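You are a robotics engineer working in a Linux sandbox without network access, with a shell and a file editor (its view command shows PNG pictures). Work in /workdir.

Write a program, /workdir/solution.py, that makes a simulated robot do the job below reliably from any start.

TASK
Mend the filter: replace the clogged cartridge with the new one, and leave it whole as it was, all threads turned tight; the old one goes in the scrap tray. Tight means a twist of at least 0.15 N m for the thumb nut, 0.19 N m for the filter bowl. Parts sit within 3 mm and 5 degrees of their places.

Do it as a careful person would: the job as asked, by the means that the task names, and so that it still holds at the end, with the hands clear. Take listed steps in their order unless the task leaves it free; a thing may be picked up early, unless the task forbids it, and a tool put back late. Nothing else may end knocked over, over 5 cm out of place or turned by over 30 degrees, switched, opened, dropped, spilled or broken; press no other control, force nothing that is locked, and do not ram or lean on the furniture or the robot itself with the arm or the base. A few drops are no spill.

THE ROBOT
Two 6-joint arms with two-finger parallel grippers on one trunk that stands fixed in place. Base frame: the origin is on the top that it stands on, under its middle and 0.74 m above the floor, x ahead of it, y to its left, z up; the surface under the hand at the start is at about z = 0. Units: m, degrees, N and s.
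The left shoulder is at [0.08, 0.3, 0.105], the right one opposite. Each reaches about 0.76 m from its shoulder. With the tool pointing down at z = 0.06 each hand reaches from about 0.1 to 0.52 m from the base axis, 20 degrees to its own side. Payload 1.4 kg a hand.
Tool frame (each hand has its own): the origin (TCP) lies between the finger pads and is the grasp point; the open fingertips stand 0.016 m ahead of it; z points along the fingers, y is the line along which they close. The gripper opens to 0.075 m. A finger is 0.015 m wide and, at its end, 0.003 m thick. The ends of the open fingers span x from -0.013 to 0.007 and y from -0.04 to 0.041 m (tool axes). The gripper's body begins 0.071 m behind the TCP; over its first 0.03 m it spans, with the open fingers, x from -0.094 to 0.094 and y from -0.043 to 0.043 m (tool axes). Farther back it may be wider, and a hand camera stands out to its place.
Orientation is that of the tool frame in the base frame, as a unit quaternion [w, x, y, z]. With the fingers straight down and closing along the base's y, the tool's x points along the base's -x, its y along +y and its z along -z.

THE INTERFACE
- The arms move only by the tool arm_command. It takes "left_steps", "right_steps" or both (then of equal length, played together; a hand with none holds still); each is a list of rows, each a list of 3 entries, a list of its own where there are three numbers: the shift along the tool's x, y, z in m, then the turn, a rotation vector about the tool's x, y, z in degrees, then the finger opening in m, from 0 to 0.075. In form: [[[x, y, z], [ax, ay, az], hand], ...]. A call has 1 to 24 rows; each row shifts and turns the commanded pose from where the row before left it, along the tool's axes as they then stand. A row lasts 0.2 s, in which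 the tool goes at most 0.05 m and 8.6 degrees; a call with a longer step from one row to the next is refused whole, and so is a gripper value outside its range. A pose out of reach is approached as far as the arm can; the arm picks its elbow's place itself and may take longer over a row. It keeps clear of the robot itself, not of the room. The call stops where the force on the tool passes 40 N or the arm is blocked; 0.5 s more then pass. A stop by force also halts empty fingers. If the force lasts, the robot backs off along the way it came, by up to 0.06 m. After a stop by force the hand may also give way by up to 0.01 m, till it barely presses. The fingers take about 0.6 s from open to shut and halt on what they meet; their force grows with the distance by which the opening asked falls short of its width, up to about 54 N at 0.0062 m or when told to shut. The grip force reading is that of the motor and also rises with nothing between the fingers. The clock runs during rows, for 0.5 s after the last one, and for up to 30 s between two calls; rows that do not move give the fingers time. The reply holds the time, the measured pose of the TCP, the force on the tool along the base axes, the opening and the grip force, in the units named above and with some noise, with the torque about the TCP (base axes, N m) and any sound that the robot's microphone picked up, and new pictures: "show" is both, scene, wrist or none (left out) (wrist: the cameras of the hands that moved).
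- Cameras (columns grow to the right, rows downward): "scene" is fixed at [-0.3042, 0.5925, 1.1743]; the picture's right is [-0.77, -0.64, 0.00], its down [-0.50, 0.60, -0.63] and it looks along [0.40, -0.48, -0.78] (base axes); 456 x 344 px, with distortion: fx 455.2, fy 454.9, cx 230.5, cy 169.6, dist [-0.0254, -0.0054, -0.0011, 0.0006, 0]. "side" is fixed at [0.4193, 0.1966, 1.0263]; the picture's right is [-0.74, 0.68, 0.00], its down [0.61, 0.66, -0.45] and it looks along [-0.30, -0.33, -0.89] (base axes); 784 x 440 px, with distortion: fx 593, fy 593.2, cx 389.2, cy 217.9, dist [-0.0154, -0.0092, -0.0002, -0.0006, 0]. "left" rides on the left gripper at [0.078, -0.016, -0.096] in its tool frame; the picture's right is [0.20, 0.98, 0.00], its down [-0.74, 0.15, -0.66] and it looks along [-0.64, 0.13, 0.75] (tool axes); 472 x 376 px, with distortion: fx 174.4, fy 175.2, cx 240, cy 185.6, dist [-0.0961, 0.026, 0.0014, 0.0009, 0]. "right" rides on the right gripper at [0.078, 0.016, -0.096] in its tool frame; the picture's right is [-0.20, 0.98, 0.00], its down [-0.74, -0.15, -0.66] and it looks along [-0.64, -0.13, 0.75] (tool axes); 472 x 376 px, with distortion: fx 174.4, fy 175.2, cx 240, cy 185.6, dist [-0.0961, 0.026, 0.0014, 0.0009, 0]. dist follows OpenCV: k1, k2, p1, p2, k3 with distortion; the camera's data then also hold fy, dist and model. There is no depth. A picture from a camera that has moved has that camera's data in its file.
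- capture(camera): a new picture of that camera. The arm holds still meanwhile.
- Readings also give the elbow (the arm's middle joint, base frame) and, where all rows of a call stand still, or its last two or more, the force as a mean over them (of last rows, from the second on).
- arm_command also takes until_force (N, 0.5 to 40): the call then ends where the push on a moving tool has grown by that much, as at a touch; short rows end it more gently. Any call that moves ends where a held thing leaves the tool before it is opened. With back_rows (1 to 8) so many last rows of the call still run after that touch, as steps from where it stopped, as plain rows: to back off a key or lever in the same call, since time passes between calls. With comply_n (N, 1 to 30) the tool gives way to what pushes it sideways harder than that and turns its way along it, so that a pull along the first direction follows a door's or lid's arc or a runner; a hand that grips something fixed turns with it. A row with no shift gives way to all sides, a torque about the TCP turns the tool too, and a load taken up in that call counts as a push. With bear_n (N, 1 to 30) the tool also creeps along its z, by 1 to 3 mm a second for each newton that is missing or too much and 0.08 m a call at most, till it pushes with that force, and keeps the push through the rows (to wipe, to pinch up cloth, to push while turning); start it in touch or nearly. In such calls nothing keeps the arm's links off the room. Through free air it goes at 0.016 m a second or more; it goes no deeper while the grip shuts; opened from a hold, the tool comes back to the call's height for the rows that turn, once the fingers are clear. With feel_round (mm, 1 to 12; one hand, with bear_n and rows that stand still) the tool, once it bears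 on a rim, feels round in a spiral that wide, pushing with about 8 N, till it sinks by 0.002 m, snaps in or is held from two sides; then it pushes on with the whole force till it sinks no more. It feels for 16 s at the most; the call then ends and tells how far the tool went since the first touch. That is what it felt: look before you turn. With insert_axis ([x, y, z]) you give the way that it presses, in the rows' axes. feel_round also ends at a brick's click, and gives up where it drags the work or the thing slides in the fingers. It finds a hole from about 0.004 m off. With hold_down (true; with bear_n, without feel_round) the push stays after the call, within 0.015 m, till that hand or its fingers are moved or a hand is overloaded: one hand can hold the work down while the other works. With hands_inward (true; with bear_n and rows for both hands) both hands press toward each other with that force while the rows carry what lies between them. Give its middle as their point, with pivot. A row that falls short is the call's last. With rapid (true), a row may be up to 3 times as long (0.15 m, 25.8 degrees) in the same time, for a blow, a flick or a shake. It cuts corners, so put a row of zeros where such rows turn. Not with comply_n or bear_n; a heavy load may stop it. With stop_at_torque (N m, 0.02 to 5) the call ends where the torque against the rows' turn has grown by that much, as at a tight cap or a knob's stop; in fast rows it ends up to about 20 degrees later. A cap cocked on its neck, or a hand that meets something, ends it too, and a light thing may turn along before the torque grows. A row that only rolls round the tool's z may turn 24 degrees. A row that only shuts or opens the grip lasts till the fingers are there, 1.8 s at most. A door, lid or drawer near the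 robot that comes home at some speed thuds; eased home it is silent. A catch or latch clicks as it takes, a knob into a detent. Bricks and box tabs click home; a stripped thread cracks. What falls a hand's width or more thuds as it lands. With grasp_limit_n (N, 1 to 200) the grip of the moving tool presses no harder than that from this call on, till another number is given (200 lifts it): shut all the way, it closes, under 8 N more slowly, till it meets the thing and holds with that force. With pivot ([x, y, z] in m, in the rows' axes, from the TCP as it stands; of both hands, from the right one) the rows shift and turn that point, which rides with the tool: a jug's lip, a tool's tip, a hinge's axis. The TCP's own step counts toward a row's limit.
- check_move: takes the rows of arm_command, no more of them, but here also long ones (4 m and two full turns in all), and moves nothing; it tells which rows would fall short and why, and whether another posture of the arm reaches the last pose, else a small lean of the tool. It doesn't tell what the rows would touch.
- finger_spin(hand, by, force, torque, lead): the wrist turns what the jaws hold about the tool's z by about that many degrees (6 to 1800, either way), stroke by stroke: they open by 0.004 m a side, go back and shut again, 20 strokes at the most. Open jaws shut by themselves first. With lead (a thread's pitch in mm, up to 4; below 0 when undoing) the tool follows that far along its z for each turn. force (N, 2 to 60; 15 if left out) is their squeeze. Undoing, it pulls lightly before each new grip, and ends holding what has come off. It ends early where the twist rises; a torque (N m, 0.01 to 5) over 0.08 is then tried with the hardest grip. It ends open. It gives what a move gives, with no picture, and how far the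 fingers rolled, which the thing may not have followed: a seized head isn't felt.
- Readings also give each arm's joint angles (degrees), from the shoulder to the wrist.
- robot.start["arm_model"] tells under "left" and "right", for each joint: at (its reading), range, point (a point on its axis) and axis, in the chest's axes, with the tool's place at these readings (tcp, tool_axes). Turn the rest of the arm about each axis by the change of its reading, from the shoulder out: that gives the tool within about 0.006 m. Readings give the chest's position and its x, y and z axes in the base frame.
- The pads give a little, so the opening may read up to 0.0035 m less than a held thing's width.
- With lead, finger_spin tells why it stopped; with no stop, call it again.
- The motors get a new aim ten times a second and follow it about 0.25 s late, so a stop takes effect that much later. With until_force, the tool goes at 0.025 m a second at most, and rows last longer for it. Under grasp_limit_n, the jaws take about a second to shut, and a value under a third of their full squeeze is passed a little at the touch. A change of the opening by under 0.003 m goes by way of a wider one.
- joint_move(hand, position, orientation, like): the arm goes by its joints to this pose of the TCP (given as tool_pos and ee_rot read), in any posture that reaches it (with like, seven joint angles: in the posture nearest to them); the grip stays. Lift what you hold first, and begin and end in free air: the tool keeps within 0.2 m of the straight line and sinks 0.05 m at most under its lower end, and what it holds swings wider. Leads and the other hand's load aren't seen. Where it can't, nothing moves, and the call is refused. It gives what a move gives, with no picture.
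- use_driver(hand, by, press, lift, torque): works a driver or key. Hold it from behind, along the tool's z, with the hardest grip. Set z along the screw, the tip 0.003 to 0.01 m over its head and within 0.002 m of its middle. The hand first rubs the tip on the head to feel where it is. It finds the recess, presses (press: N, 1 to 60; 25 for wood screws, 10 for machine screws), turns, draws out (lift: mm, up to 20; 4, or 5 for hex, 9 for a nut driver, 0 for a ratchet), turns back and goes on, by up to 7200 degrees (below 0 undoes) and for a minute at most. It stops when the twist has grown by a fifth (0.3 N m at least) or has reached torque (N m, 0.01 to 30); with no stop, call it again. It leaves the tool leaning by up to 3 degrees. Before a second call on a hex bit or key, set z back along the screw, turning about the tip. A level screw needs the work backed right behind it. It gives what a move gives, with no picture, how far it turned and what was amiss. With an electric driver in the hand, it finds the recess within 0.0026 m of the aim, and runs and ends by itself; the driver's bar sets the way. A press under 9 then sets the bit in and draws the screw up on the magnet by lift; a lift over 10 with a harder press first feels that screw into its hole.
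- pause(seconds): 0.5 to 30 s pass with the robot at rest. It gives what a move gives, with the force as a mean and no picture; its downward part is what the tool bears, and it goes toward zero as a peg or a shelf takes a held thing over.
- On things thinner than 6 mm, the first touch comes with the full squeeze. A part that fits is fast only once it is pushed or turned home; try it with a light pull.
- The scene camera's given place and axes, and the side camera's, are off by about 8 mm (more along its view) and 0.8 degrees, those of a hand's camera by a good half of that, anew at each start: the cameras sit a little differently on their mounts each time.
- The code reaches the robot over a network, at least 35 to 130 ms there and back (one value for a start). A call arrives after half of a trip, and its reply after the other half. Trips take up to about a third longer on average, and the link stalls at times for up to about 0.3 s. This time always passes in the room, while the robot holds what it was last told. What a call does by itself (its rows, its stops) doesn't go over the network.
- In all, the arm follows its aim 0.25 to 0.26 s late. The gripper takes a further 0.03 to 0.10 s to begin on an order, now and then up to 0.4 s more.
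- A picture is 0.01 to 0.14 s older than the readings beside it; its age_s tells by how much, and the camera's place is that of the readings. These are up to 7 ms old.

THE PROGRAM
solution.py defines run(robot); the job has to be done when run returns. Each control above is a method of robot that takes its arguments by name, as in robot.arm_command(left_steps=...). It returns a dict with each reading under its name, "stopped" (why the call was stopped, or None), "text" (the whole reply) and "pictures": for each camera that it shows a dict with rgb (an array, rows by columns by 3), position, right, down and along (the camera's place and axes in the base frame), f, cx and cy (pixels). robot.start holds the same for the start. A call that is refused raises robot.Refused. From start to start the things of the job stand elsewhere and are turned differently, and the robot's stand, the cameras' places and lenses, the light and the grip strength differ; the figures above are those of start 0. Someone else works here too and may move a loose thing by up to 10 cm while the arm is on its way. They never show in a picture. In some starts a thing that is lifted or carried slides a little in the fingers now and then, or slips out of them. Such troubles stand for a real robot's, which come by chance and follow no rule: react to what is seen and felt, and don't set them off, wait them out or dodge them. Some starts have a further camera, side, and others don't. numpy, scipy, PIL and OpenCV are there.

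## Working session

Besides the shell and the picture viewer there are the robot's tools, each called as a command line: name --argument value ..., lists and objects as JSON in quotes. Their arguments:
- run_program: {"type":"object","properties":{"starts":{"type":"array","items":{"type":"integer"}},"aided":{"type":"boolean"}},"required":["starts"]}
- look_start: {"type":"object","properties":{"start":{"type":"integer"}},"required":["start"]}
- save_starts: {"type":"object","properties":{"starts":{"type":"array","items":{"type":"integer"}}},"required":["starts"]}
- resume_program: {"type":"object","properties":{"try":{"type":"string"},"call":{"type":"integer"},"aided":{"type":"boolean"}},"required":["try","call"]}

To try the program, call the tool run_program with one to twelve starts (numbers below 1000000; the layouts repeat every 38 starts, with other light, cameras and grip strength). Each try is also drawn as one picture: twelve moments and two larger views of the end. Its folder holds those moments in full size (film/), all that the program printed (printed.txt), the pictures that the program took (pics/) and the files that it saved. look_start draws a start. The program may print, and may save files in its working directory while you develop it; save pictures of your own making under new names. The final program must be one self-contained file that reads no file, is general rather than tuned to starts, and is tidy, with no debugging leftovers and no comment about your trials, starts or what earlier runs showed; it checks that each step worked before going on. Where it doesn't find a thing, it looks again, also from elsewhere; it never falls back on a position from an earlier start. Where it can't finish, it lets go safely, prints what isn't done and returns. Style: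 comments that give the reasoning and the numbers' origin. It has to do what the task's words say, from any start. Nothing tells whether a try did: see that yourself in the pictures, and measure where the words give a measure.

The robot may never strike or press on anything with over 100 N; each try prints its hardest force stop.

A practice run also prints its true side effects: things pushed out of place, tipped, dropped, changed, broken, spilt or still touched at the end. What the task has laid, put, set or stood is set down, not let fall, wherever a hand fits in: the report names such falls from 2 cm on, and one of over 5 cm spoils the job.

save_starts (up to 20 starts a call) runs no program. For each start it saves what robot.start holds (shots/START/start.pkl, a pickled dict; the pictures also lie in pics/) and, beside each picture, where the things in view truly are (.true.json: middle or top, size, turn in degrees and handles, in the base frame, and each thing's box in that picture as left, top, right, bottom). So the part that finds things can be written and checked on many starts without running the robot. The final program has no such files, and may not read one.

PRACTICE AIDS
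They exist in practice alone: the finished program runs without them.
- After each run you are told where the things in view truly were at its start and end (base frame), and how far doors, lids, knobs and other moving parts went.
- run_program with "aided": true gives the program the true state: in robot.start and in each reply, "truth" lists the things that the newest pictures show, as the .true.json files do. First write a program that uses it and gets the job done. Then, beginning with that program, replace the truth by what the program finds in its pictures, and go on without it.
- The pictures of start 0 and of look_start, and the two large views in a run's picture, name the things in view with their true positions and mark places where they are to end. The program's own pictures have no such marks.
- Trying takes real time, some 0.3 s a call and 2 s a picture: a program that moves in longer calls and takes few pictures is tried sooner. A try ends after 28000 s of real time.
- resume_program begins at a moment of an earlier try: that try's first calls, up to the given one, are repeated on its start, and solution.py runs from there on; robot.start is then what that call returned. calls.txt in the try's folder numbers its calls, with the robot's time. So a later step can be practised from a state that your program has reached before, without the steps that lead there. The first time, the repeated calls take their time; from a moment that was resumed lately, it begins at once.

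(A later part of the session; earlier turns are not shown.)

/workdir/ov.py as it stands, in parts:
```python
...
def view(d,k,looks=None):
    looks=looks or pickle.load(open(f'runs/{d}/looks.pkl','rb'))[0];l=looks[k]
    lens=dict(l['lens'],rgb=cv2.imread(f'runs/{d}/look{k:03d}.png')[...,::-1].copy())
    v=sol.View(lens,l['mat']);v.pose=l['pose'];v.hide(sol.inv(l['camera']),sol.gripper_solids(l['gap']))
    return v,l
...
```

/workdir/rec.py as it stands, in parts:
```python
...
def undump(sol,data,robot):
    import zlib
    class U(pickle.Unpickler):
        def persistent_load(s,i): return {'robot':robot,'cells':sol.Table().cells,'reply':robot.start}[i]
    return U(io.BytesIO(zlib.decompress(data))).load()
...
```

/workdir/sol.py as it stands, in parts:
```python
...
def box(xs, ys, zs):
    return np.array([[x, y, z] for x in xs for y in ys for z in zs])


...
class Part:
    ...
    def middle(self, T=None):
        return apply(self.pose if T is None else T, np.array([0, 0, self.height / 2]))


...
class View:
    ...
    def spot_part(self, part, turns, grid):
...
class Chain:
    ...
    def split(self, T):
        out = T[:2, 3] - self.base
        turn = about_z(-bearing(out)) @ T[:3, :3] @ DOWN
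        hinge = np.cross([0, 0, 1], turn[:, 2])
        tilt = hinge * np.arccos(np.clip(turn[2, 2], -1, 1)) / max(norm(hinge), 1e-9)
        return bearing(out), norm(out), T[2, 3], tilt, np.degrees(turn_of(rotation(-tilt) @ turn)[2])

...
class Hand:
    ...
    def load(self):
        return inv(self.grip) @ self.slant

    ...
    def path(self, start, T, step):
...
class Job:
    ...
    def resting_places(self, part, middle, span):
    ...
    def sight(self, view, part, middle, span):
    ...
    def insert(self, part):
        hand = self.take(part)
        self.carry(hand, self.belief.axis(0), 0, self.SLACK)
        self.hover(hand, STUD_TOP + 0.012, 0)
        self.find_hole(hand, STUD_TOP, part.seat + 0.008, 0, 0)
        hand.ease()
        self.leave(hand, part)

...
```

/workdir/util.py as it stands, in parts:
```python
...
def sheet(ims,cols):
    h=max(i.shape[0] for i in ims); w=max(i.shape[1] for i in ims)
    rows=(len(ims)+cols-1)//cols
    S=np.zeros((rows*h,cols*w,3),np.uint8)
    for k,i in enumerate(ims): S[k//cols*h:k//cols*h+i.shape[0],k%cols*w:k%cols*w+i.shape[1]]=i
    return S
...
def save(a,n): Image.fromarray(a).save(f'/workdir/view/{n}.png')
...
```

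```bash
cd /workdir && sed -n 1,330p src/d_job.py
```

```text
Stance = namedtuple("Stance", "hand grip point spin lean penalty")


class Job:
    STROKE = 100
    SPINS = (0, 30, -30, 60, -60, 90, -90)
    TIPPED = 40
    ASIDE = 60
    RELAY = 50
    SLACK = 0.012

    def __init__(self, robot):
        self.robot, self.belief, self.table = robot, Belief(), Table()
        self.hands = [Hand(robot, side, self.belief) for side in ("left", "right")]
        self.bowl = Part("filter bowl", 0.0275, 0.084, 0.052, 0.045, 35, 0.042, 0.048, Thread(0.002, 0.19), band=0.014)
        self.nut = Part("thumb nut", 0.0133, 0.014, 0.0259, 0.010, 50, 0.096, 0.102, Thread(0.001, 0.15), "red")
        self.old, self.new = (Part(name, 0.0149, 0.044, 0.0285, 0.030, 25, NECK_TOP, SHOULDER)
                              for name in ("clogged cartridge", "new cartridge"))
        self.new.level = None
        self.new.model = [(cylinder(0.0149, 0.041, 0.044), "dark"), (cylinder(0.0143, 0.003, 0.041), None),
                          (cylinder(0.0149, 0, 0.003), "dark")]
        self.parts = [self.bowl, self.nut, self.old, self.new]
        self.tray = self.active = self.fitter = self.stance = None
        self.failed, self.mistaken = [], []
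        self.steps = [("take off the bowl", self.put_aside, self.bowl),
                      ("take off the thumb nut", self.put_aside, self.nut),
                      ("put the clogged cartridge in the scrap tray", self.scrap, self.old),
                      ("fit the new cartridge", self.insert, self.new),
                      ("screw on the thumb nut", self.screw_on, self.nut),
                      ("screw on the bowl", self.screw_on, self.bowl)]

    def other(self, hand):
        return self.hands[hand is self.hands[0]]

    def use(self, hand):
        if self.active not in (None, hand):
            self.active.retire(self.ASIDE)
        self.active = hand
        return hand

    def look(self, hand, must_fix=False):
        view = hand.snap()
        if hand.held:
            hand.feel_held(view)
            view.hide(inv(hand.camera) @ hand.load(), [hand.held.solid])
        view.fixed = hand.fix(view) or (must_fix and hand.find_filter(view, view.spot_plate()))
        self.table.note(view)
        return view

    def fixed_views(self):
        return [View(self.robot.capture(camera=name)["pictures"][name])
                for name in ("scene", "side") if name in self.robot.start["pictures"]]

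    def survey(self):
        for hand in self.hands:
            hand.retire(-40)
        for azimuth in (-40, -15, -65):
            views = {}
            for hand in self.hands:
                hand.go(hand.station(azimuth))
                views[hand] = hand.snap()
            guesses = sorted(((view.spot_plate(), hand) for hand, view in views.items()), key=lambda g: -g[0][0])
            if any(hand.find_filter(views[hand], guess) for guess, hand in guesses):
                break
        else:
            raise Unfinished("the filter was not found")
        for hand, view in views.items():
            if not hand.fixes:
                hand.fix(view, 30)
        for hand, view in views.items():
            view.pose = hand.tool() @ hand.camera
        views = list(views.values())
        for hand in self.hands:
            hand.go(hand.station(15))
            views.append(self.look(hand))
        views += self.fixed_views()
        for view in views:
            self.table.note(view)
        self.tray = max((self.table.tray_in(view) for view in views), key=lambda found: found[0])[1]
        self.search(self.new, np.array([0.2, 0]), views)
        work = self.belief.axis(self.nut.entry)
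        self.fitter = max(self.hands, key=lambda hand: hand.plan(hand.at(work, held_at(self.nut.hold)))[1])
        self.active = self.other(self.fitter)

    def on_plate(self, places):
        return (abs(apply(inv(self.belief.filter_pose()), places)[..., :2]) < PLATE).all(-1)

    def resting_places(self, part, middle, span):
        table = self.table
        steps = np.arange(-span, span, max(0.003, span / 120))
        places = box(steps, steps, [0]) + [*middle[:2], 0]
        around = table.read(cv2.blur(np.float32(table.low | self.on_plate(table.cells)), (21, 21)), places)
        taken = [(self.belief.axis(0), 0.04), (np.zeros(2), 0.05)] + [(hand.chain.base, 0.07) for hand in self.hands]
        taken += [(other.middle(), 0.025) for other in self.parts if other is not part and other.pose is not None]
        near = np.any([norm(places[:, :2] - hand.chain.base, axis=1) < 0.5 for hand in self.hands], 0)
        vacant = np.all([norm(places[:, :2] - xy[:2], axis=1) > radius for xy, radius in taken], 0)
        places = places[(around > 0.55) & near & vacant]
        places[norm((places - self.tray)[:, :2], axis=1) < 0.06, 2] = TRAY_FLOOR
        places[self.on_plate(places), 2] = PLATE_TOP
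        return places

    def sight(self, view, part, middle, span):
        view.hide(inv(view.pose) @ self.belief.filter_pose(), [solid for solid, _ in FILTER[1:-1]] + [
            other.solid + [0, 0, other.level] for other in self.parts if other.level])
        places, found = self.resting_places(part, middle, span), []
        guesses = [(0.7, part.pose)] * (part.pose is not None)
        for turns in ([np.eye(3)], [about_z(yaw) @ about_y(90) for yaw in range(0, 180, 15)]):
            guesses += view.spot_part(part, turns, places)
        prior = spread(0.005, 0.005, 0.0015, 0.015, 0.015, 0.2)
        for score, T in guesses:
            two_ended = part.clear and not upright(T)
            for _ in range(3 if two_ended else 1):
                T, fit = view.fit_part(part, T, prior)
                faint = max(1 - view.wall_contrast(part, T) / 7, 0) if two_ended else 0
                doubts = sum(norm(part.middle(T) - place) < 0.04 for place in self.mistaken)
                if fit.quality > 0.55 and fit.count >= 15:
                    found.append((score + fit.quality + 0.1 * upright(T) - faint - 0.4 * doubts, T))
                T = T @ pose(about_y(180), (0, 0, part.band))
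        score, T = max([(1.2, None)] + found, key=lambda f: f[0])
        top = part.pose[:3, 2] if part.top_known and part.pose is not None else (0, 0, 1)
        return score, (T if T is None or part.clear or T[:3, 2] @ top > -0.5 else T @ part.flip)

    def search(self, part, middle, views):
        found = [self.sight(view, part, middle, 0.6) for view in views]
        for azimuth in (-40, 0, -80, 45):
            for hand in sorted(self.hands, key=lambda hand: norm(hand.chain.base - middle[:2])):
                if all(score < 1.7 for score, _ in found):
                    self.use(hand).retire(azimuth)
                    found.append(self.sight(self.look(hand), part, middle, 0.6))
        part.pose = max(found, key=lambda f: f[0])[1]
        if part.pose is None:
            raise Unfinished(f"the {part.name} was not found")

    def level_in(self, view, part):
        prior = spread(0.001, 0.001, 0.003, 0.03, 0.03, 1e-4)
        T, fit = max((view.fit_part(part, pose(place=self.belief.axis(z)), prior) for z in (part.seat, part.entry)),
                     key=lambda found: found[1].quality)
        return T[2, 3] if fit.quality > 0.78 else None

    def pillars(self, but):
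        filter_pose = self.belief.filter_pose()
        pillars = [(apply(filter_pose, place), radius, top) for places, radius, top in (
            (box([0], [0], [0]), 0.028, 0.126),
            (box((-0.02, 0.02), (-0.016, 0.016), [0]), 0.023, 0.042),
            (box((-0.06, -0.045, 0.045, 0.06), [0], [0]), 0.01, 0.034),
            (box((-0.057, 0, 0.057), (-0.027, 0.027), [0]), 0.033, PLATE_TOP)) for place in places]
        pillars += [(np.zeros(3), 0.03, 1)] + [(hand.chain.base, 0.04, 0.2) for hand in self.hands]
        for part in self.parts:
            if part.pose is not None:
                top = -1 if part is but else apply(part.pose, part.solid)[:, 2].max()
                pillars += [(apply(part.pose, np.array([0, 0, z * part.height])), part.radius, top) for z in (0.2, 0.8)]
        return pillars

    def choose(self, part, stances):
        room, hull = self.table.gauge(self.pillars(part)), gripper_hull(part.opening)

        def cost(stance):
            hand, grip, point, spin, lean, penalty = stance
            to_tall, to_any = room(apply(hand.at(point, grip, spin), hull))
            if to_tall < -0.01:
                return np.inf
            tight = max(0.025 - to_any, 0) * 1000 + max(0.003 - to_any, 0) * 3000
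            tried = sum(4 * (old.hand is hand) * (1 + (old.lean == lean) + (abs(old.spin - spin) < 15))
                        for old in self.failed)
            return penalty + tight + tried + hand.stretch(point) + abs(spin) / 30 + 2 * (hand is not self.active)

        for price, stance in sorted(zip(map(cost, stances), stances), key=lambda pair: pair[0]):
            hand, grip, point, spin, lean, _ = stance
            if price < np.inf and hand.reaches(hand.at(point, grip, spin)):
                self.use(hand).rise()
                hand.grip = grip
                if hand.has_way(point, spin):
                    self.stance = stance
                    return stance
        raise Mishap(f"no arm can get at the place for the {part.name}")

    def goal(self, part):
        return self.tray if part is self.old else self.belief.axis(STUD_TOP + 0.01)

    def upright_stances(self, part, foot, other_end):
        point, stances = foot + [0, 0, part.hold - FREE], []
        for hand, lean in product(self.hands, (0, 10, 20, 30, 40)):
            if part.thread:
                suits = hand is self.fitter and lean == 0
            else:
                suits = lean > 0 and hand.reaches(hand.at(other_end, held_at(part.hold, lean)))
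            penalty = lean / 3 + (hand.stretch(other_end) if suits else self.RELAY)
            stances += [Stance(hand, held_at(FREE, lean), point, spin, lean, penalty) for spin in self.SPINS]
        return stances

    def tipping_stances(self, part):
        if part.pose[2, 2] < -0.5:
            foot = (part.pose @ part.flip)[:3, 3]
            return [stance for stance in self.upright_stances(part, foot, foot) if stance.lean == self.TIPPED]
        stances, slack = [], (part.opening - part.width) / 2
        asides = [(0, 0)] + [(sign * (slack + more), price) for more, price in ((-0.003, 3), (0.003, 12))
                             for sign in (1, -1)]
        for hand, T, (aside, price) in product(self.hands, [part.pose, part.pose @ part.flip][:2 - part.top_known],
                                               asides):
            point = apply(T, np.array([0, 0, part.hold])) + aside * np.cross([0, 0, 1], T[:3, 2])
            point[2] -= FREE + max(part.radius - TIP, 0)
            heading = bearing(T[:3, 2]) - bearing(point[:2] - hand.chain.base)
            for spin, tipped in ((heading, -self.TIPPED), (heading + 180, self.TIPPED)):
                spin = (spin + 180) % 360 - 180
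                stances += [Stance(hand, held_at(FREE, lean), point, spin, lean, penalty + price)
                            for lean, penalty in ((tipped, 20), (0, 0 if part is self.old else 40)) if abs(spin) < 110]
        return stances

    def close_in(self, part, stance):
        hand, _, point, spin, _, _ = stance
        planned, seen = part.middle(), part.pose
        top = apply(part.pose, part.solid)[:, 2].max()
        hand.travel(point, spin)
        for span, allowed, z, step in ((0.15, 0.025, top, 0.025), (0.04, 0.01, point[2] + 0.003, 0.012),
                                       (0.02, 0.006, point[2], 0.012)):
            before = part.middle()
            part.pose = self.sight(self.look(hand), part, before, span)[1]
            if part.pose is None:
                self.failed.append(stance)
                if z == top:
                    self.mistaken.append(before)
                return False
            if norm(part.middle() - before) > allowed or abs(part.pose[:3, 2] @ seen[:3, 2]) < 0.97:
                return False
            target = np.r_[(point + part.middle() - planned)[:2], z]
            if z == top:
                hand.go(hand.over(target, spin))
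                hand.open(part.opening)
            else:
                hand.go(hand.at(target, hand.grip, spin), step, until_force=22)
                hand.settle(0.0015)
        if hand.point()[2] > point[2] + 0.005:
            self.failed.append(stance)
            return False
        foot = hand.at(np.r_[target[:2], apply(part.pose, part.solid)[:, 2].min()], np.eye(4), spin)
        hand.shut(part)
        held = inv(hand.tool()) @ foot
        hand.grip = inv(pose(held[:3, :3], held[:3, 3] * [1, 0, 1]))
        if not upright(part.pose):
            hand.slant = inv(foot) @ part.pose
            hand.slant[1, 3] = 0
        hand.taken, part.pose = hand.load(), None
        hand.go(hand.over(foot[:3, 3] + [0, 0, 0.03], spin), 0.008)
        return True

    def pick(self, part):
        for _ in range(10):
            if part.pose is None:
                self.search(part, self.active.point(), [self.look(self.active)])
            standing = upright(part.pose)
            stance = self.choose(part, self.upright_stances(part, part.pose[:3, 3], self.goal(part)) if standing
                                 else self.tipping_stances(part))
            hand = stance.hand
            hand.open()
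            if not self.close_in(part, stance):
                hand.rise()
            elif standing and stance.penalty < self.RELAY:
                return hand
            elif standing:
                self.park(hand)
            elif stance.lean:
                hand.rise()
                hand.tip(-stance.lean)
                self.park(hand)
            elif part is self.old and hand.stretch(self.tray) < 5:
                return hand
            else:
                self.park(hand, (90, -90))
        raise Unfinished(f"the {part.name} could not be picked up")

    def take(self, part):
        if part.level is None:
            return self.pick(part)
        return self.unscrew(part) if part.thread else self.slide_off(part)

    def parking(self, hand, part):
        table, axis = self.table, self.belief.axis(0)
        cells = table.cells[..., :2]
        room = table.depth(table.bare) - part.radius
        for other in self.parts:
            if other.pose is not None:
                room = np.minimum(room, norm(cells - other.middle()[:2], axis=-1) - 0.06)
        reach, apart = norm(cells - hand.chain.base, axis=-1), norm(cells - axis[:2], axis=-1)
        taker = self.fitter if part.thread else min(self.hands, key=lambda hand: hand.stretch(self.goal(part)))
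        score = np.minimum(room, 0.07) - 0.1 * apart - 0.05 * abs(reach - 0.24) - 0.005 * taker.stretch(cells)
        score[(room < 0.025) | (reach < 0.17) | (reach > 0.36) | (apart < 0.15) | (cells[..., 0] < 0.05)] = -np.inf
        places = []
        while len(places) < 8 and score.max() > -np.inf:
            places.append((table.cells[np.unravel_index(score.argmax(), score.shape)], score.max()))
            score[table.within(places[-1][0], 0.05)] = -np.inf
        return places

    def touch(self, hand, place, spin, lean, depth=0.02):
        hand.go(hand.at(place + [0, 0, 0.007], hand.grip, spin, lean), 0.006)
        hand.creep(hand.at(place - [0, 0, depth], hand.grip, spin, lean))
        return hand.point()[2]

    def set_down(self, hand, place, spin):
        part = hand.held
        hand.go(hand.over(place + [0, 0, 0.025], spin), 0.015)
        hand.settle(0.002)
        self.look(hand)
        self.touch(hand, place, spin, 0, 0.05)
        hand.ease()
        part.pose = hand.tool() @ hand.load()
        hand.open(part.opening)
        hand.free()
        hand.go(hand.over(place + [0, 0, part.height + 0.005], spin), 0.012)
        part.pose = self.sight(self.look(hand), part, place, 0.06)[1]
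        if part.pose is None:
            raise Mishap(f"the {part.name} is not where it was put")

    def carry(self, hand, place, spin, slack=np.inf):
        for move in (hand.rise, lambda: hand.travel(place, spin)):
            move()
            view = self.look(hand)
            if hand.slid > slack:
                raise Mishap(f"the {hand.held.name} slid in the fingers")
        return view

    def park(self, hand, spins=SPINS):
        part = hand.held
        for last in (False, False, False, False, True):
            stances = [Stance(hand, hand.grip, place, spin, None, -300 * score)
                       for place, score in self.parking(hand, part) for spin in spins]
            _, _, place, spin, _, _ = self.choose(part, stances)
            view = self.carry(hand, place, spin)
            patch = self.table.within(place, part.radius + 0.02)
            mat, seen = view.sample(view.colour["mat"], self.table.cells[patch])
            if last or (seen & ~mat).sum() < 6:
```

```bash
cd /workdir && sed -n 331,800p src/d_job.py
```

```text
                return self.set_down(hand, place, spin)
            self.table.bare[patch] &= mat | ~seen

    def hover(self, hand, z, spin):
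        for _ in range(4):
            hand.go(hand.over(self.belief.axis(z), spin), 0.015)
            hand.settle()
            view = self.look(hand, must_fix=True)
            if view.fixed and norm(hand.point()[:2] - self.belief.axis(z)[:2]) < (0.001 if hand.held else 0.002):
                break
        if not view.fixed:
            raise Mishap("the filter is not in sight")
        return view

    def approach(self, hand, lean, spin):
        self.use(hand).open()
        hand.free()
        hand.rise()
        hand.grip = held_at(FREE, lean)
        hand.travel(self.belief.axis(0), spin)
        return self.hover(hand, SAFE, spin)

    def straddle(self, hand, part, lean, spin):
        self.approach(hand, lean, spin)
        self.hover(hand, max(part.level + part.height, STUD_TOP), spin)
        hand.open(part.opening)
        hand.grip = held_at(part.hold, lean)

    def regrip(self, hand, part, spin, lean, **options):
        hand.go(hand.at(self.belief.axis(part.level), hand.grip, spin, lean), 0.012, **options)
        hand.settle(0.0015, 4)
        hand.shut(part)

    def comes_off(self, hand):
        rest, z = hand.aim, hand.point()[2]
        hand.follow([shift(0, 0, 0.004 * k) @ rest for k in (1, 2, 3)])
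        if hand.point()[2] > z + 0.0035:
            return True
        hand.follow([rest])
        return False

    def draw_off(self, hand, spin):
        z, hand.held.level = hand.point()[2], None
        while z < STUD_TOP + 0.015:
            z += 0.02
            hand.go(hand.over(self.belief.axis(z), spin), 0.007)
        return hand

    def unscrew(self, part):
        hand, stroke = self.fitter, self.STROKE
        self.straddle(hand, part, 0, -stroke)
        lean = hand.least_lean(self.belief.axis(part.entry), hand.grip)
        self.regrip(hand, part, -stroke, lean, until_force=22)
        if self.comes_off(hand):
            return self.draw_off(hand, -stroke)
        for _ in range(30):
            hand.roll(self.belief.axis(part.level), stroke, 20, lean, 0.001)
            part.level = min(part.level + part.thread.pitch * 2 * stroke / 360, part.entry)
            if self.comes_off(hand):
                return self.draw_off(hand, stroke)
            hand.open(part.width + 0.018)
            hand.roll(self.belief.axis(part.level), -stroke, 23, lean)
            self.regrip(hand, part, -stroke, lean)
        raise Unfinished(f"the {part.name} does not come off")

    def slide_off(self, part):
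        seat = self.belief.axis(part.seat)
        direct = [stance for stance in self.upright_stances(part, self.tray, self.belief.axis(STUD_TOP + 0.01))
                  if stance.penalty < self.RELAY]
        relayed = [stance._replace(penalty=stance.penalty + self.RELAY)
                   for stance in self.upright_stances(part, seat, seat) if stance.spin == 0]
        stance = self.choose(part, direct + relayed)
        self.straddle(stance.hand, part, stance.lean, 0)
        self.regrip(stance.hand, part, 0, 0, until_force=22)
        self.draw_off(stance.hand, 0)
        if stance.penalty < self.RELAY:
            return stance.hand
        self.park(stance.hand)
        return self.pick(part)

    def put_aside(self, part):
        if part.pose is None or norm((part.middle() - self.belief.axis(0))[:2]) < 0.14:
            self.park(self.take(part))

    def scrap(self, part):
        hand = self.take(part)
        for _ in range(5):
            spin = self.choose(part, [Stance(hand, hand.grip, self.tray, spin, None, 0) for spin in self.SPINS]).spin
            depth, place = self.table.tray_in(self.carry(hand, self.tray, spin))
            if depth < 0.025:
                depth, place = max((self.table.tray_in(view) for view in self.fixed_views()), key=lambda f: f[0])
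            elif norm(place - self.tray) < 0.04:
                self.tray = place
                hand.travel(place, spin)
                return self.set_down(hand, place, spin)
            self.tray = place
        raise Unfinished("the scrap tray was not found")

    def find_hole(self, hand, ledge, through, spin, lean):
        cells = box(range(-3, 4), range(-3, 4), [0]) @ [[1, 0, 0], [0.5, 0.75 ** 0.5, 0], [0, 0, 0]]
        for cell in sorted(cells, key=norm)[:19]:
            z = self.touch(hand, self.belief.axis(ledge) + 0.0015 * cell, spin, lean, ledge - through + 0.025)
            if z < through:
                return
            ledge = min(ledge, z)
        raise Mishap(f"the {hand.held.name} does not go on")

    def leave(self, hand, part):
        hand.open(part.opening)
        hand.free()
        level = self.level_in(self.hover(hand, max(part.seat + part.height, STUD_TOP) + 0.005, hand.spin()), part)
        if level is None or level > part.seat + 0.007:
            raise Mishap(f"the {part.name} is not on its seat")
        part.level = part.seat

    def insert(self, part):
        hand = self.take(part)
        self.carry(hand, self.belief.axis(0), 0, self.SLACK)
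        self.hover(hand, STUD_TOP + 0.012, 0)
        self.find_hole(hand, STUD_TOP, part.seat + 0.008, 0, 0)
        hand.ease()
        self.leave(hand, part)

    def screw_on(self, part):
        hand, stroke, pitch = self.take(part), self.STROKE, part.thread.pitch
        self.carry(hand, self.belief.axis(0), stroke, self.SLACK)
        lean = hand.least_lean(self.belief.axis(part.entry), held_at(part.hold))
        ledge = part.entry + 0.004
        self.hover(hand, STUD_TOP + 0.012, stroke)
        if ledge < SHOULDER:
            for z in (0.1, 0.08):
                hand.go(hand.over(self.belief.axis(z), stroke), 0.01)
            self.hover(hand, ledge + 0.012, stroke)
        beside = self.belief.axis(ledge) + 0.0045 * hand.tool()[:3, 1] * [1, 1, 0]
        if self.touch(hand, beside, stroke, lean) < ledge - 0.013:
            raise Mishap(f"the {part.name} met nothing")
        hand.lies_at(ledge)
        self.find_hole(hand, ledge, ledge - 0.002, stroke, lean)
        hand.roll(self.belief.axis(part.entry - 0.005), -stroke, 8.8, lean, stop_at_torque=0.15)
        hand.ease()
        if self.comes_off(hand):
            if not part.top_known:
                hand.slant, hand.taken, part.top_known = part.flip, hand.taken @ part.flip, True
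            raise Mishap(f"the {part.name} did not catch the thread")
        part.level = part.entry - pitch * (stroke - hand.spin()) / 360
        for _ in range(30):
            place = self.belief.axis(part.level)
            hand.open(part.width + 0.018)
            hand.grip = held_at(part.hold)
            hand.roll(place, stroke, 23, lean)
            self.regrip(hand, part, stroke, lean)
            stopped = hand.roll(place, 25 - stroke, 8.8, lean, -pitch / 2, stop_at_torque=part.thread.twist)
            tight = stopped and self.prove(hand, part, lean)
            part.level = max(part.level - pitch * (stroke - hand.spin()) / 360, part.seat)
            if tight and part.level > part.seat + pitch:
                raise Mishap(f"the {part.name} binds before its seat")
            if tight:
                return self.leave(hand, part)
        raise Unfinished(f"the {part.name} does not get tight")

    def prove(self, hand, part, lean):
        twists = [0]
        for to in np.arange(hand.spin() - 3, -self.STROKE - 5, -3)[:12]:
            hand.roll(self.belief.axis(part.seat), to, 8, lean)
            twists.append(hand.torque)
            if np.mean(twists[-2:]) > part.thread.twist + 0.25:
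                return True
        return False

    def put_away(self, hand):
        here = hand.point()
        if norm(here[:2] - self.belief.axis(0)[:2]) < 0.03 and here[2] < STUD_TOP + 0.015:
            if not self.comes_off(hand):
                return False
            self.draw_off(hand, hand.spin())
        self.park(hand)
        return True

    def recover(self, part):
        hand = self.active
        hand.ease()
        here = hand.point()
        if hand.held and self.put_away(hand):
            return
        hand.open(part.opening)
        hand.free()
        hand.rise()
        views = [self.look(hand), self.approach(hand, 0, 0)]
        level = self.level_in(views[1], part)
        if level is None:
            part.level, part.top_known = None, part.clear
            self.search(part, here, views)
        elif part.level is None:
            part.pose, part.level = None, np.clip(level, part.seat, part.entry)

    def attempt(self, step, part):
        self.failed, self.mistaken = [], []
        for again in range(8):
            try:
                if again:
                    self.recover(part)
                return step(part)
            except Mishap as mishap:
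                print(f"Another go: {mishap}.")
                self.failed += [self.stance] * (self.stance is not None)
        raise Unfinished(f"the {part.name} gave trouble time and again")

    def work(self):
        self.survey()
        while self.steps:
            _, step, part = self.steps[0]
            self.attempt(step, part)
            del self.steps[0]
        self.active.retire()

    def give_up(self):
        for hand in self.hands:
            with suppress(Mishap, Unfinished):
                hand.ease()
                if hand.held:
                    self.put_away(hand)
            with suppress(Mishap):
                hand.retire()


def run(robot):
    job = Job(robot)
    try:
        job.work()
    except (Mishap, Unfinished) as trouble:
        job.give_up()
        print(f"Stopped: {trouble}. Not done: {'; '.join(step[0] for step in job.steps) or 'clearing the hands'}.")
    else:
        print("The filter is mended.")
```

```bash
cd /workdir && ls && cat sh.sh res.sh t2.py wrap_solution.py drop_solution.py ed.py q7.py
```

```text
G.pkl
__pycache__
a.txt
am.pkl
b.txt
b2.pkl
ba0.py
bak
bench.pkl
build.sh
cl.py
col.py
col2.py
dev.py
dims.pkl
dims.py
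drop_solution.py
e33.py
e34.py
e35.py
e36.py
e37.py
e38.py
ea.py
ea2.py
ea3.py
ea4.py
ed.py
efit.pkl
efit.py
efit2.py
ev.sh
fba.pkl
fba.py
fing.py
kin.py
map.py
mot.py
old15.py
ov.py
pics
q1.py
q10.py
q11.py
q12.py
q13.py
q2.py
q3.py
q4.py
q5.py
q6.py
q7.py
q8.py
q9.py
rec.py
res.sh
runs
sh.sh
shots
sol.py
solution.py
src
start0
t1.py
t11.py
t2.py
t3.py
t4.py
t5.py
t6.py
t7.py
t8.py
t9.py
t9b.py
tr.sh
util.py
view
vis.py
vis0.py
wrap_solution.py
#!/bin/bash
# sh.sh run from to part : trace between two clock times, compact
python - "$@" <<'P'
import sys,re
d,a,b,p=sys.argv[1:5];t=0;skip=sys.argv[5] if len(sys.argv)>5 else 'snap|settle|creep'
for l in open(f'/workdir/runs/{d}/trace.txt',errors='ignore'):
    m=re.match(r'([\d.]+) [lr] ',l)
    if m: t=float(m[1])
    if not float(a)<=t<=float(b) or re.search(skip,l): continue
    l=l.strip()
    if l.startswith('truth'):
        m=re.search(p+r' \[.*?\] y\S+ t\S+',l);print(' T',re.sub(r'\.0?|(?<=\[) +| (?= )','',m[0]) if m else '-',end='');continue
    l=re.sub(r'(fi|ca):[\d.]+/\d+ ','',l);l=re.sub(r' \S*>(\w+>\w+) n',r' \1 n',l);l=re.sub(r'stopped in row.*?: ','STOP ',l)
    l=re.sub(r"\['0.*","",l).replace('array','') if l.startswith('SIGHT') else l
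    l=re.sub(r'(\d\d)\.\d?(?!\d)',r'\1',l);l=re.sub(r'lag \[.*?\] \S+ ','',l) if 'LAG' not in skip else l
    print('\n'+re.sub(r'(?<=\[) +| (?= )','',l)[:130],end='')
print()
P
#!/bin/bash
# res.sh RUN LOOK 'python statements with j'
cat > solution.py <<P
import sys;sys.path.insert(0,'/workdir')
import sol,rec
def main(j):
    for p,q in zip(j.parts,sol.Job(j.robot).parts):
        for k,v in vars(q).items():
            if k not in('pose','level','top_known') or not hasattr(p,k): setattr(p,k,v)
    $3
    while j.steps:
        j.attempt(*j.steps[0][1:]);del j.steps[0]
        if ${4:-0}: break
    j.active.retire()
def run(robot):
    robot.start.setdefault('arm_model',__import__('pickle').load(open('/workdir/am.pkl','rb')))
    rec.wrap(sol,robot,main,resume=('$1',$2))
P
python cl.py $1 $2
"""sight() against the truth on recorded looks: t2.py GLOB STEP parts -> bench.pkl"""
import sys,pickle,numpy as np,glob,time,collections,os
sys.path.insert(0,'.');import sol,ov,util
from sol import *
cv2.setNumThreads(1)
np.set_printoptions(suppress=True,precision=2,linewidth=200)
class R: start=util.load(0)
J=Job(R);N={'filter bowl':J.bowl,'thumb nut':J.nut,'cartridge':J.new,'clogged cartridge':J.old}
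res=collections.defaultdict(list);t0=time.time();n=0;rows=[];maps=[]
for d in sorted(sum((glob.glob('runs/'+g) for g in sys.argv[1].split(',')),[])):
    looks=pickle.load(open(d+'/looks.pkl','rb'))[0];known={};J.table=Table();seen=[]
    for f in sorted(glob.glob(d+'/pics/*.json')):
        if 'true' in f or not('scene' in f or 'side' in f) or '000_' in f: continue
        import json;c=json.load(open(f));c={k:np.array(x) if isinstance(x,list) else x for k,x in c.items()};c['rgb']=cv2.imread(f[:-5]+'.png')[...,::-1].copy();J.table.note(View(c))
    for k,l in enumerate(looks):
        if l['F0'] is None: continue
        for t in l['truth']: known[t['name']]=t
        v,_=ov.view(d[5:],k,looks);J.belief.state=l['state'];off=[*l['state'][:2],0]-l['F0'];J.table.note(v)
        if l['held'] or k%int(sys.argv[2]) or any(norm(l['pose']-s)<.03 for s in seen): continue
        seen.append(l['pose'])
        J.tray=np.array(known['scrap tray']['centre'])+off if 'scrap tray' in known else np.zeros(3)
        C={n:np.array(t['centre'])+off for n,t in known.items() if n in N};now={t['name'] for t in l['truth']}
        for name,part in N.items():
            if name[:2] not in sys.argv[3]: continue
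            for nn,p in N.items():
                p.pose=pose(place=C[nn]-[0,0,p.height/2]) if nn in C and C[nn][2]<.05 and p is not part else None
                p.level=p.seat if nn in C and norm(C[nn][:2]-l['state'][:2])<.005 else None
            c=C.get(name);loose=c is not None and c[2]<.05
            vis=loose and name in now and v.sample(v.hidden,part.solid+c-[0,0,part.height/2])[1].mean()>.7 and norm(c-v.pose[:3,3])<.4
            q,T=J.sight(v,part,l['point'],0.6);n+=1
            up=known[name].get('tilt',0)%180<45 if loose else None
            for T_,*f in []: rows.append((d[9:],k,name,upright(T_),bool(loose and norm((part.middle(T_)-c)[:2])<.015 and up==upright(T_)),loose and norm((part.middle(T_)-c)[:2])<.08,norm(T_[:3,3]-v.pose[:3,3]),*f))
            if T is None:
                res[name].append('miss' if vis else 'none')
                if vis: print(d[9:],k,name,'missed, d %.2f'%norm(c-v.pose[:3,3]))
                continue
            e=norm((part.middle(T)-c)[:2]) if loose else 1
            if e>.015 or up!=upright(T):
                res[name].append('FALSE' if e>.08 else 'turn')
                if vis or q>1.6: print(d[9:],k,name,res[name][-1],'vis' if vis else '','q%.2f'%q,'up' if upright(T) else 'lying',np.int32((part.middle(T)-J.belief.axis(0))*1000),'d %.2f'%norm(part.middle(T)-v.pose[:3,3]))
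            else: res[name].append('ok');res[name+' err'].append(e*1000);res[name+(' up' if up else ' lying')+' -score err'].append(-q)
    maps.append(np.ascontiguousarray(np.uint8(J.table.bare[...,None]*[120,140,100]+J.table.low[...,None]*[0,0,110])[::-1,::-1]))
for k,r in res.items(): print(k,np.percentile(r,[50,90,100]) if 'err' in k else dict(collections.Counter(r)))
print('s per sight',(time.time()-t0)/n);pickle.dump(rows,open(os.environ.get('OUT','bench.pkl'),'wb'));util.save(util.sheet(maps,4),os.environ.get('MAP','ov'))
import sys;sys.path.insert(0,'/workdir')
import sol,rec
def run(robot): rec.wrap(sol,robot)
import sys;sys.path.insert(0,'/workdir')
import sol,rec
def run(robot): rec.wrap(sol,robot,drops=[['put:fil','ins:new'],['put:thu','scr:fil'],['scr:clo','scr:thu']])
class F:
    def __init__(f,n): f.p='/workdir/src/'+n+'.py';f.s=open(f.p).read()
    def __enter__(f): return f
    def __exit__(f,t,*a):
        if t is None: open(f.p,'w').write(f.s)
    def rep(f,a,b):
        assert f.s.count(a)==1,(f.s.count(a),a);f.s=f.s.replace(a,b)
    def between(f,a,b,new):
        i=f.s.index(a);j=f.s.index(b,i);f.s=f.s[:i]+new+f.s[j:]
import sys,pickle,numpy as np,cv2
sys.path.insert(0,'.');import sol,ov,util
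from sol import *
N={'b':'filter bowl','n':'thumb nut','c':'cartridge','o':'clogged cartridge'}
ims=[]
for a in sys.argv[1:]:
    d,k,n=a.split(':');v,l=ov.view(d,int(k))
    t=[t for t in l['truth'] if t['name']==N[n]][0]
    c=np.array(t['centre'])-l['F0']+[*l['state'][:2],0]
    u=v.pixels(apply(inv(v.pose),c));r=int((0.07 if n=='b' else .035)*175/norm(c-v.pose[:3,3]))+10
    im=util.crop(v.lens['rgb'],u[0],u[1],r,1);im=cv2.resize(im,(300,300),interpolation=cv2.INTER_CUBIC)
    ims.append(np.uint8(np.clip(im*1.15,0,255)))
util.save(util.sheet(ims,5),'ov')
```

```bash
cd /workdir && cat rec.py util.py | head -200; df -h /workdir | tail -1
```

```text
"""dev wrapper: logs every call of sol.py with truth; checkpoints at every look"""
import sys,pickle,time,traceback,os,numpy as np,cv2,io
cv2.setNumThreads(1)
np.set_printoptions(suppress=True,precision=1,linewidth=250)
SHORT={'thumb nut':('nut',.007),'filter bowl':('bowl',.042),'cartridge':('new',.022),'clogged cartridge':('old',.022)}
def dump(job,robot):
    class P(pickle.Pickler):
        def persistent_id(s,o):
            if o is robot: return 'robot'
            if o is job.table.cells: return 'cells'
            if isinstance(o,dict) and 'pictures' in o and 'clock' in o: return 'reply'
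    b=io.BytesIO();P(b).dump(job);import zlib;return zlib.compress(b.getvalue(),1)
def undump(sol,data,robot):
    import zlib
    class U(pickle.Unpickler):
        def persistent_load(s,i): return {'robot':robot,'cells':sol.Table().cells,'reply':robot.start}[i]
    return U(io.BytesIO(zlib.decompress(data))).load()
def wrap(sol,robot,main=None,resume=None,job=None,F0=None,drops=()):
    out=open('trace.txt','w');looks=[];truth={}
    def say(*a): print(*a,file=out,flush=True)
    def stack(): return '>'.join(f.name for f in traceback.extract_stack() if f.filename==sol.__file__ and f.name not in('run','work','send','follow','<lambda>','attempt'))
    if resume:
        l=pickle.load(open(f'/workdir/runs/{resume[0]}/looks.pkl','rb'))[0][resume[1]]
        job=undump(sol,l['job'],robot);F0=l['F0']
    job=job or sol.Job(robot);sol.say=say
    def tell(T): return ' '.join('%s %s y%.0f t%.1f'%(SHORT[t['name']][0],np.array(np.array(t['centre'])-F0-[0,0,SHORT[t['name']][1]])*1000,t['yaw'],t.get('tilt',0)) for t in T if t['name'] in SHORT)
    sol.tell=tell
    send0=sol.Hand.send
    def send(h,rows,**o):
        try: return send0(h,rows,**o)
        finally:
            r=h.reply;e=sol.untwist(sol.inv(h.aim)@h.reading);p=h.point()-job.belief.axis(0)
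            say(f"{r['clock']:.1f} {h.side[0]} {stack()} n{len(rows)} p",p*1000,'sp%.0f'%h.spin(),'lag',(h.reading-h.aim)[:3,3]*1000,'%.1f'%np.degrees(e[5]),'F',np.round(r[h.side+'_contact_force']).astype(int),'tz %.2f'%h.torque,'op %.1f'%(h.gap*1000),'%.0f'%r[h.side+'_grip_force'],r['stopped'] or '',[l for l in r['text'].split('\n') if not l.startswith(('left','right','chest','clock','truth','stopped'))] or '')
    sol.Hand.send=send
    fit0=sol.View.fit;fits=[]
    def fit(v,*a,**k):
        f=fit0(v,*a,**k);fits.append((stack().split('>')[-1],f));return f
    sol.View.fit=fit
    if F0 is None:
        F0=[t for t in robot.start.get('truth') or [] if t['name']=='filter bowl']
        F0=np.r_[F0[0]['centre'][:2],0] if F0 else None
    look0=sol.Job.look
    def look(j,h,*a,**kw):
        fits.clear();g0=h.grip;v=look0(j,h,*a,**kw);k=len(looks)
        cv2.imwrite(f'look{k:03d}.png',v.lens['rgb'][...,::-1])
        T=h.reply.get('truth') or []
        looks.append(dict(stack=stack(),side=h.side,clock=h.reply['clock'],lens={a:b for a,b in v.lens.items() if a!='rgb'},pose=v.pose,tool=h.tool(),camera=h.camera,mat=h.mat,gap=h.gap,held=h.held and h.held.name,grip=h.grip,slant=h.slant,grip0=g0,state=j.belief.state.copy(),truth=T,F0=F0,fixed=v.fixed,point=h.point(),reading=h.reading,job=dump(j,robot)))
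        say('   LOOK',k,'fixed' if v.fixed else 'NOFIX',' '.join('%s:%.2f/%d'%(n[:2],f.quality,f.count) for n,f in fits),'p',(h.point()-j.belief.axis(0))*1000,'held' if h.held else '',np.r_[sol.inv(h.grip)[:3,3]*1000,np.degrees(np.arcsin(sol.inv(h.grip)[0,2]))] if h.held else '')
        if F0 is not None and T: say('      truth',tell(T))
        return v
    sol.Job.look=look
    sight0=sol.Job.sight
    def sight(j,view,part,*a):
        fits.clear();f=sight0(j,view,part,*a)
        say('   SIGHT',part.name,f[1] is not None and ((f[1][:3,3]-j.belief.axis(0))*1000,'up' if sol.upright(f[1]) else 'lying %.0f'%sol.bearing(f[1][:3,2])),['%.2f'%x.quality for n,x in fits]);return f
    sol.Job.sight=sight
    way0=sol.Hand.has_way
    def has_way(h,p,sp):
        ok=way0(h,p,sp);say('   WAY',h.side,(p-job.belief.axis(0))*1000,'sp%.0f'%sp,'lean %.0f'%np.degrees(np.arcsin(h.grip[0,2])),ok);return ok
    sol.Hand.has_way=has_way
    ch0=sol.Job.choose
    def choose(j,part,stances):
        st=ch0(j,part,stances);r=j.table.gauge(j.pillars(part))(sol.apply(st.hand.at(st.point,st.grip,st.spin),sol.gripper_hull(part.opening)))
        say('   CHOSE',stack(),part.name,st.hand.side,'room',np.array(r)*1000);return st
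    sol.Job.choose=choose
    lev0=sol.Job.level_in
    def level_in(j,v,part):
        fits.clear();z=lev0(j,v,part);say('   LEVEL',part.name,z and '%.1f'%(z*1000),['%.2f'%x.quality for n,x in fits]);return z
    sol.Job.level_in=level_in
    sol.print=lambda *a:(say('>>>',*a),print(*[str(x).replace('Another go: ','')[:70] for x in a],'@%.0f'%max(h.reply['clock'] for h in job.hands)))
    rng=np.random.default_rng(int(abs(robot.start['left_tool_pos'][2]+robot.start['right_tool_pos'][0])*1e5));drops=set(drops and drops[rng.integers(len(drops))]);go0=sol.Hand.go
    def go(h,T,*a,**k):
        st=stack();key=h.held and st.split('>')[0][:3]+':'+h.held.name[:3]
        if key in drops and st.endswith(('travel','rise','draw_off')) and ('pick>park' not in st) and rng.random()<.3:
            drops.remove(key);aims=h.path(h.aim,T,.025);h.follow(aims[:rng.integers(len(aims))+1]);rest=h.aim;part=h.held
            ang=rng.uniform(0,6.28);w=np.radians(7)*np.array([np.cos(ang),np.sin(ang),0]);n=rng.integers(0,4)*('draw' not in st)
            if n: h.follow([rest@sol.twist(np.r_[0,0,0,w*j]) for j in range(1,n+1)])
            h.open();h.held=None
            if n: h.follow([rest@sol.twist(np.r_[0,0,0,w*j]) for j in range(n-1,-1,-1)])
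            raise sol.Mishap(f'DROP {key} {st.split(">")[-1]} tilt {7*n} z {h.point()[2]*1000:.0f}')
        return go0(h,T,*a,**k)
    sol.Hand.go=go
    t0=time.process_time()
    try: (main or sol.Job.work)(job)
    except Exception as e:
        say(traceback.format_exc());print('EXC',repr(e)[:200],'>'.join(f.name for f in traceback.extract_tb(e.__traceback__))[-150:])
        try: job.give_up()
        except Exception as e: say(traceback.format_exc());print('EXC2',repr(e)[:200])
    say('state',job.belief.state[:2]*1000,np.degrees(job.belief.state[2:9]),np.degrees(job.belief.state[15:21]))
    print('cpu %.0f clock %.0f looks %d'%(time.process_time()-t0,max(h.reply['clock'] for h in job.hands),len(looks)))
    pickle.dump((looks,np.packbits(job.table.bare),np.packbits(job.table.low)),open('looks.pkl','wb'))
import pickle,json,numpy as np,cv2
from PIL import Image
def sheet(ims,cols):
    h=max(i.shape[0] for i in ims); w=max(i.shape[1] for i in ims)
    rows=(len(ims)+cols-1)//cols
    S=np.zeros((rows*h,cols*w,3),np.uint8)
    for k,i in enumerate(ims): S[k//cols*h:k//cols*h+i.shape[0],k%cols*w:k%cols*w+i.shape[1]]=i
    return S
def load(s): return pickle.load(open(f'/workdir/shots/{s}/start.pkl','rb'))
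def truth(s,c=None):
    T={}
    for cc in ([c] if c else ['left','right','scene','side']):
        try:
            for t in json.load(open(f'/workdir/shots/{s}/pics/000_{cc}.true.json'))['things']: T[t['name']]=t
        except FileNotFoundError: pass
    return T
def save(a,n): Image.fromarray(a).save(f'/workdir/view/{n}.png')
def crop(im,cx,cy,r,z):
    p=cv2.copyMakeBorder(im,r,r,r,r,cv2.BORDER_CONSTANT)
    cx=int(np.clip(cx,0,im.shape[1]-1));cy=int(np.clip(cy,0,im.shape[0]-1))
    return cv2.resize(p[cy:cy+2*r,cx:cx+2*r],None,fx=z,fy=z,interpolation=cv2.INTER_CUBIC)
def project(c,P):
    P=np.asarray(P,float)-c['position']
    x=P@c['right'];y=P@c['down'];z=P@c['along']
    z=np.where(z<1e-4,1e-4,z);x=x/z;y=y/z
    k1,k2,p1,p2,k3=c['dist'];r2=x*x+y*y;k=1+r2*(k1+r2*(k2+r2*k3))
    return np.stack([c['f']*(x*k+2*p1*x*y+p2*(r2+2*x*x))+c['cx'],c['fy']*(y*k+p1*(r2+2*y*y)+2*p2*x*y)+c['cy']],-1)
def rect(c,ctr,z,half,res):
    g=np.arange(-half,half,res)+res/2
    X,Y=np.meshgrid(-g,-g,indexing='ij')
    uv=project(c,np.stack([X+ctr[0],Y+ctr[1],X*0+z],-1)).astype(np.float32)
    return cv2.remap(c['rgb'],uv[...,0],uv[...,1],cv2.INTER_CUBIC)
/dev/vda        252G  4.9G   77G   6% /
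```

```bash
cd /workdir && ./sh.sh 039_start101 420 700 new 'snap|settle|creep|WAY|CHOSE| [lr] ' | cut -c1-150 | head -80; grep -c . runs/039_start101/trace.txt
```

```text
LOOK 24 fixed p [-68 222 52] T new [-136 -109 0] y-48 t0
SIGHT clogged cartridge (([-68, 223 , 3.7]), 'up') 
LOOK 25 NOFIX p [-126 -130 151] T new [-136 -109 0] y-48 t0
SIGHT new cartridge False 
LOOK 26 NOFIX p [-126 -130 151] T new [-136 -109 0] y-48 t0
SIGHT new cartridge False 
LOOK 27 fixed p [-70 -87 189] T new [-136 -109 0] y-48 t0
SIGHT new cartridge (([-135, -110 , 0.1]), 'up') 
LOOK 28 fixed p [-81 289 189] T new [-136 -109 0] y-48 t0
SIGHT new cartridge (([-135, -108, -1.3]), 'up') 
LOOK 29 fixed p [-27 -203 190] T new [-136 -109 0] y-48 t0
SIGHT new cartridge False 
LOOK 30 fixed p [-39 399 188] T new [-136 -109 0] y-48 t0
SIGHT new cartridge False 
LOOK 31 fixed p [-178 -26 190] T new [-136 -109 0] y-48 t0
SIGHT new cartridge (([-136, -110, 0.3]), 'up') ['1.00', '0.00', '0.36', '0.00', '0.49', '0.08', '0.35', '0.47', '0.20', '0.20', '
LOOK 32 fixed p [-180 233 189] T new [-136 -109 0] y-48 t0
SIGHT new cartridge False 
LOOK 33 NOFIX p [-81 -329 190] T new [-136 -109 0] y-48 t0
SIGHT new cartridge False 
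LOOK 34 NOFIX p [-89 519 190] T new [-136 -109 0] y-48 t0
SIGHT new cartridge False []
LOOK 35 fixed p [-127 -106 147] T new [-136 -109 0] y-48 t0
SIGHT new cartridge (([-137, -110, -0.5]), 'up') ['1.00', '1.00', '0.33', '0.30', '0.18', '0.10', '0.37']
LOOK 36 fixed p [-135 -109 42] T new [-136 -109 0] y-48 t0
SIGHT new cartridge (([-137, -110, -1.1]), 'up') ['1.00', '1.00', '0.04', '0.32', '0.29', '0.16', '0.07', '0.21']
LOOK 37 NOFIX p [-137 -110 11] T new [-136 -109 0] y-48 t0
SIGHT new cartridge (([-137, -111, -0.6]), 'up') ['1.00', '1.00', '0.34', '0.08', '0.25']
>>> Another go: the left arm was held back.
LOOK 38 fixed p [-127 -94 149] held [6.9 0. 32 -19] T new [-127 -89 149] y-44 t13
LOOK 39 fixed p [-125 75 161] held [6.9 -0.1 32 -19 ] T new [-125 77 162] y-132 t4
LOOK 40 fixed p [-124 85 25] held [7. -0.1 32 -19] T new [-123 86 27] y-131 t1
LOOK 41 fixed p [-124 83 47] T new [-124 84 0] y-131 t0
SIGHT new cartridge (([-125 , 84, -1.7]), 'up') 
LOOK 42 fixed p [-124 82 148] T new [-124 84 0] y-131 t0
SIGHT new cartridge (([-125, 83, 0.6]), 'up') 
LOOK 43 fixed p [-124 81 42] T new [-200 137 0] y-130 t0
SIGHT new cartridge False 
LOOK 44 fixed p [-123 81 148] T new [-200 137 0] y-130 t0
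SIGHT new cartridge (([-201, 136, 0.3]), 'up') 
LOOK 45 fixed p [-202 138 149] T new [-200 137 0] y-130 t0
SIGHT new cartridge (([-200, 137, -0.2]), 'up') 
LOOK 46 NOFIX p [-200 136 44] T new [-200 137 0] y-130 t0
SIGHT new cartridge (([-200, 136, -2. ]), 'up') 
LOOK 47 NOFIX p [-200 135 13] T new [-200 137 0] y-130 t0
SIGHT new cartridge False 
LOOK 48 fixed p [-200 137 149] T new [-200 137 0] y-130 t0
SIGHT new cartridge False 
LOOK 49 fixed p [-78 293 188] T new [-200 137 0] y-130 t0
SIGHT new cartridge (([-200, 138, -0.5]), 'up') 
LOOK 50 fixed p [-81 -95 190] T new [-200 137 0] y-130 t0
SIGHT new cartridge (([-201, 136, 0.1]), 'up') 
1298
```

```bash
cd /workdir && cat ov.py | head -40; cat > q14.py <<'E'
"""replay sight on a recorded look with its own job: q14.py RUN LOOK part span"""
import sys,pickle,numpy as np,cv2
sys.path.insert(0,'.');import sol,ov,util,rec
from sol import *
np.set_printoptions(suppress=True,precision=2,linewidth=200)
class R: start=util.load(0)
ims=[]
for a in sys.argv[1:]:
    d,k,n=a.split(':');v,l=ov.view(d,int(k));j=rec.undump(sol,l['job'],R);part=getattr(j,n)
    N={'bowl':'filter bowl','nut':'thumb nut','new':'cartridge','old':'clogged cartridge'}
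    t=[t for t in l['truth'] if t['name']==N[n]]
    c=np.array(t[0]['centre'])-l['F0']+[*l['state'][:2],0] if t else l['point']
    pl=j.resting_places(part,c,.02)
    q,T=j.sight(v,part,c,.15)
    print(a,'true',c*1000,'places',len(pl),'q %.2f'%q,T is not None and part.middle(T)*1000,[round(s,2) for s,_ in v.spot_part(part,[np.eye(3)],box(np.arange(-.02,.02,.003),np.arange(-.02,.02,.003),[0])+[*c[:2],0])])
    im=v.lens['rgb'].copy();m=np.uint8(np.dstack([v.colour['grey'],v.colour['mat'],v.colour['red']])*200);m[v.hidden>0]//=3
    ims+=[im,m]
util.save(util.sheet(ims,2),'ov')
E
python q14.py 039_start101:25:new 039_start101:47:new 039_start101:48:new
```

```text
import pickle,numpy as np,sys,cv2
sys.path.insert(0,'.');import sol
def view(d,k,looks=None):
    looks=looks or pickle.load(open(f'runs/{d}/looks.pkl','rb'))[0];l=looks[k]
    lens=dict(l['lens'],rgb=cv2.imread(f'runs/{d}/look{k:03d}.png')[...,::-1].copy())
    v=sol.View(lens,l['mat']);v.pose=l['pose'];v.hide(sol.inv(l['camera']),sol.gripper_solids(l['gap']))
    return v,l
def draw(v,items,S=3):
    im=cv2.resize(v.lens['rgb'][...,::-1],None,fx=S,fy=S,interpolation=cv2.INTER_CUBIC)
    for T,solids,c in items:
        for s in solids:
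            p=v.outline(sol.apply(sol.inv(v.pose)@T,s),3)[0]
            for u in v.pixels(p): cv2.circle(im,tuple(np.int32(((u+.5)*S-.5)*16)),8,c,-1,cv2.LINE_AA,4)
    return im
if __name__=='__main__':
    d=sys.argv[1];ims=[];job=None
    for k in sys.argv[2:]:
        v,l=view(d,int(k));F=sol.Belief().filter_pose(l['state'])
        it=[(F,[s for s,c in sol.FILTER if c],(0,255,0))]
        if l['held']:
            r,h={'bowl':(.0275,.012),'thumb nut':(.0133,.014)}.get(l['held'],(.0149,.044))
            it.append((l['tool']@sol.inv(l['grip']),[sol.cylinder(r,0,h)],(0,255,255)))
        ims.append(draw(v,it)[150:950,250:1150])
    while len(ims)%2 and len(ims)>1: ims.append(0*ims[0])
    cv2.imwrite('view/ov.png',np.vstack([np.hstack(ims[i:i+2]) for i in range(0,len(ims),2)]))
039_start101:25:new true [ 133.75 -207.73   22.  ] places 196 q 1.20 False [np.float64(0.64)]
039_start101:47:new true [69.73 37.61 22.  ] places 196 q 1.20 False [np.float64(0.62), np.float64(0.53)]
039_start101:48:new true [69.73 37.61 22.  ] places 196 q 1.20 False [np.float64(0.73), np.float64(0.5)]
```

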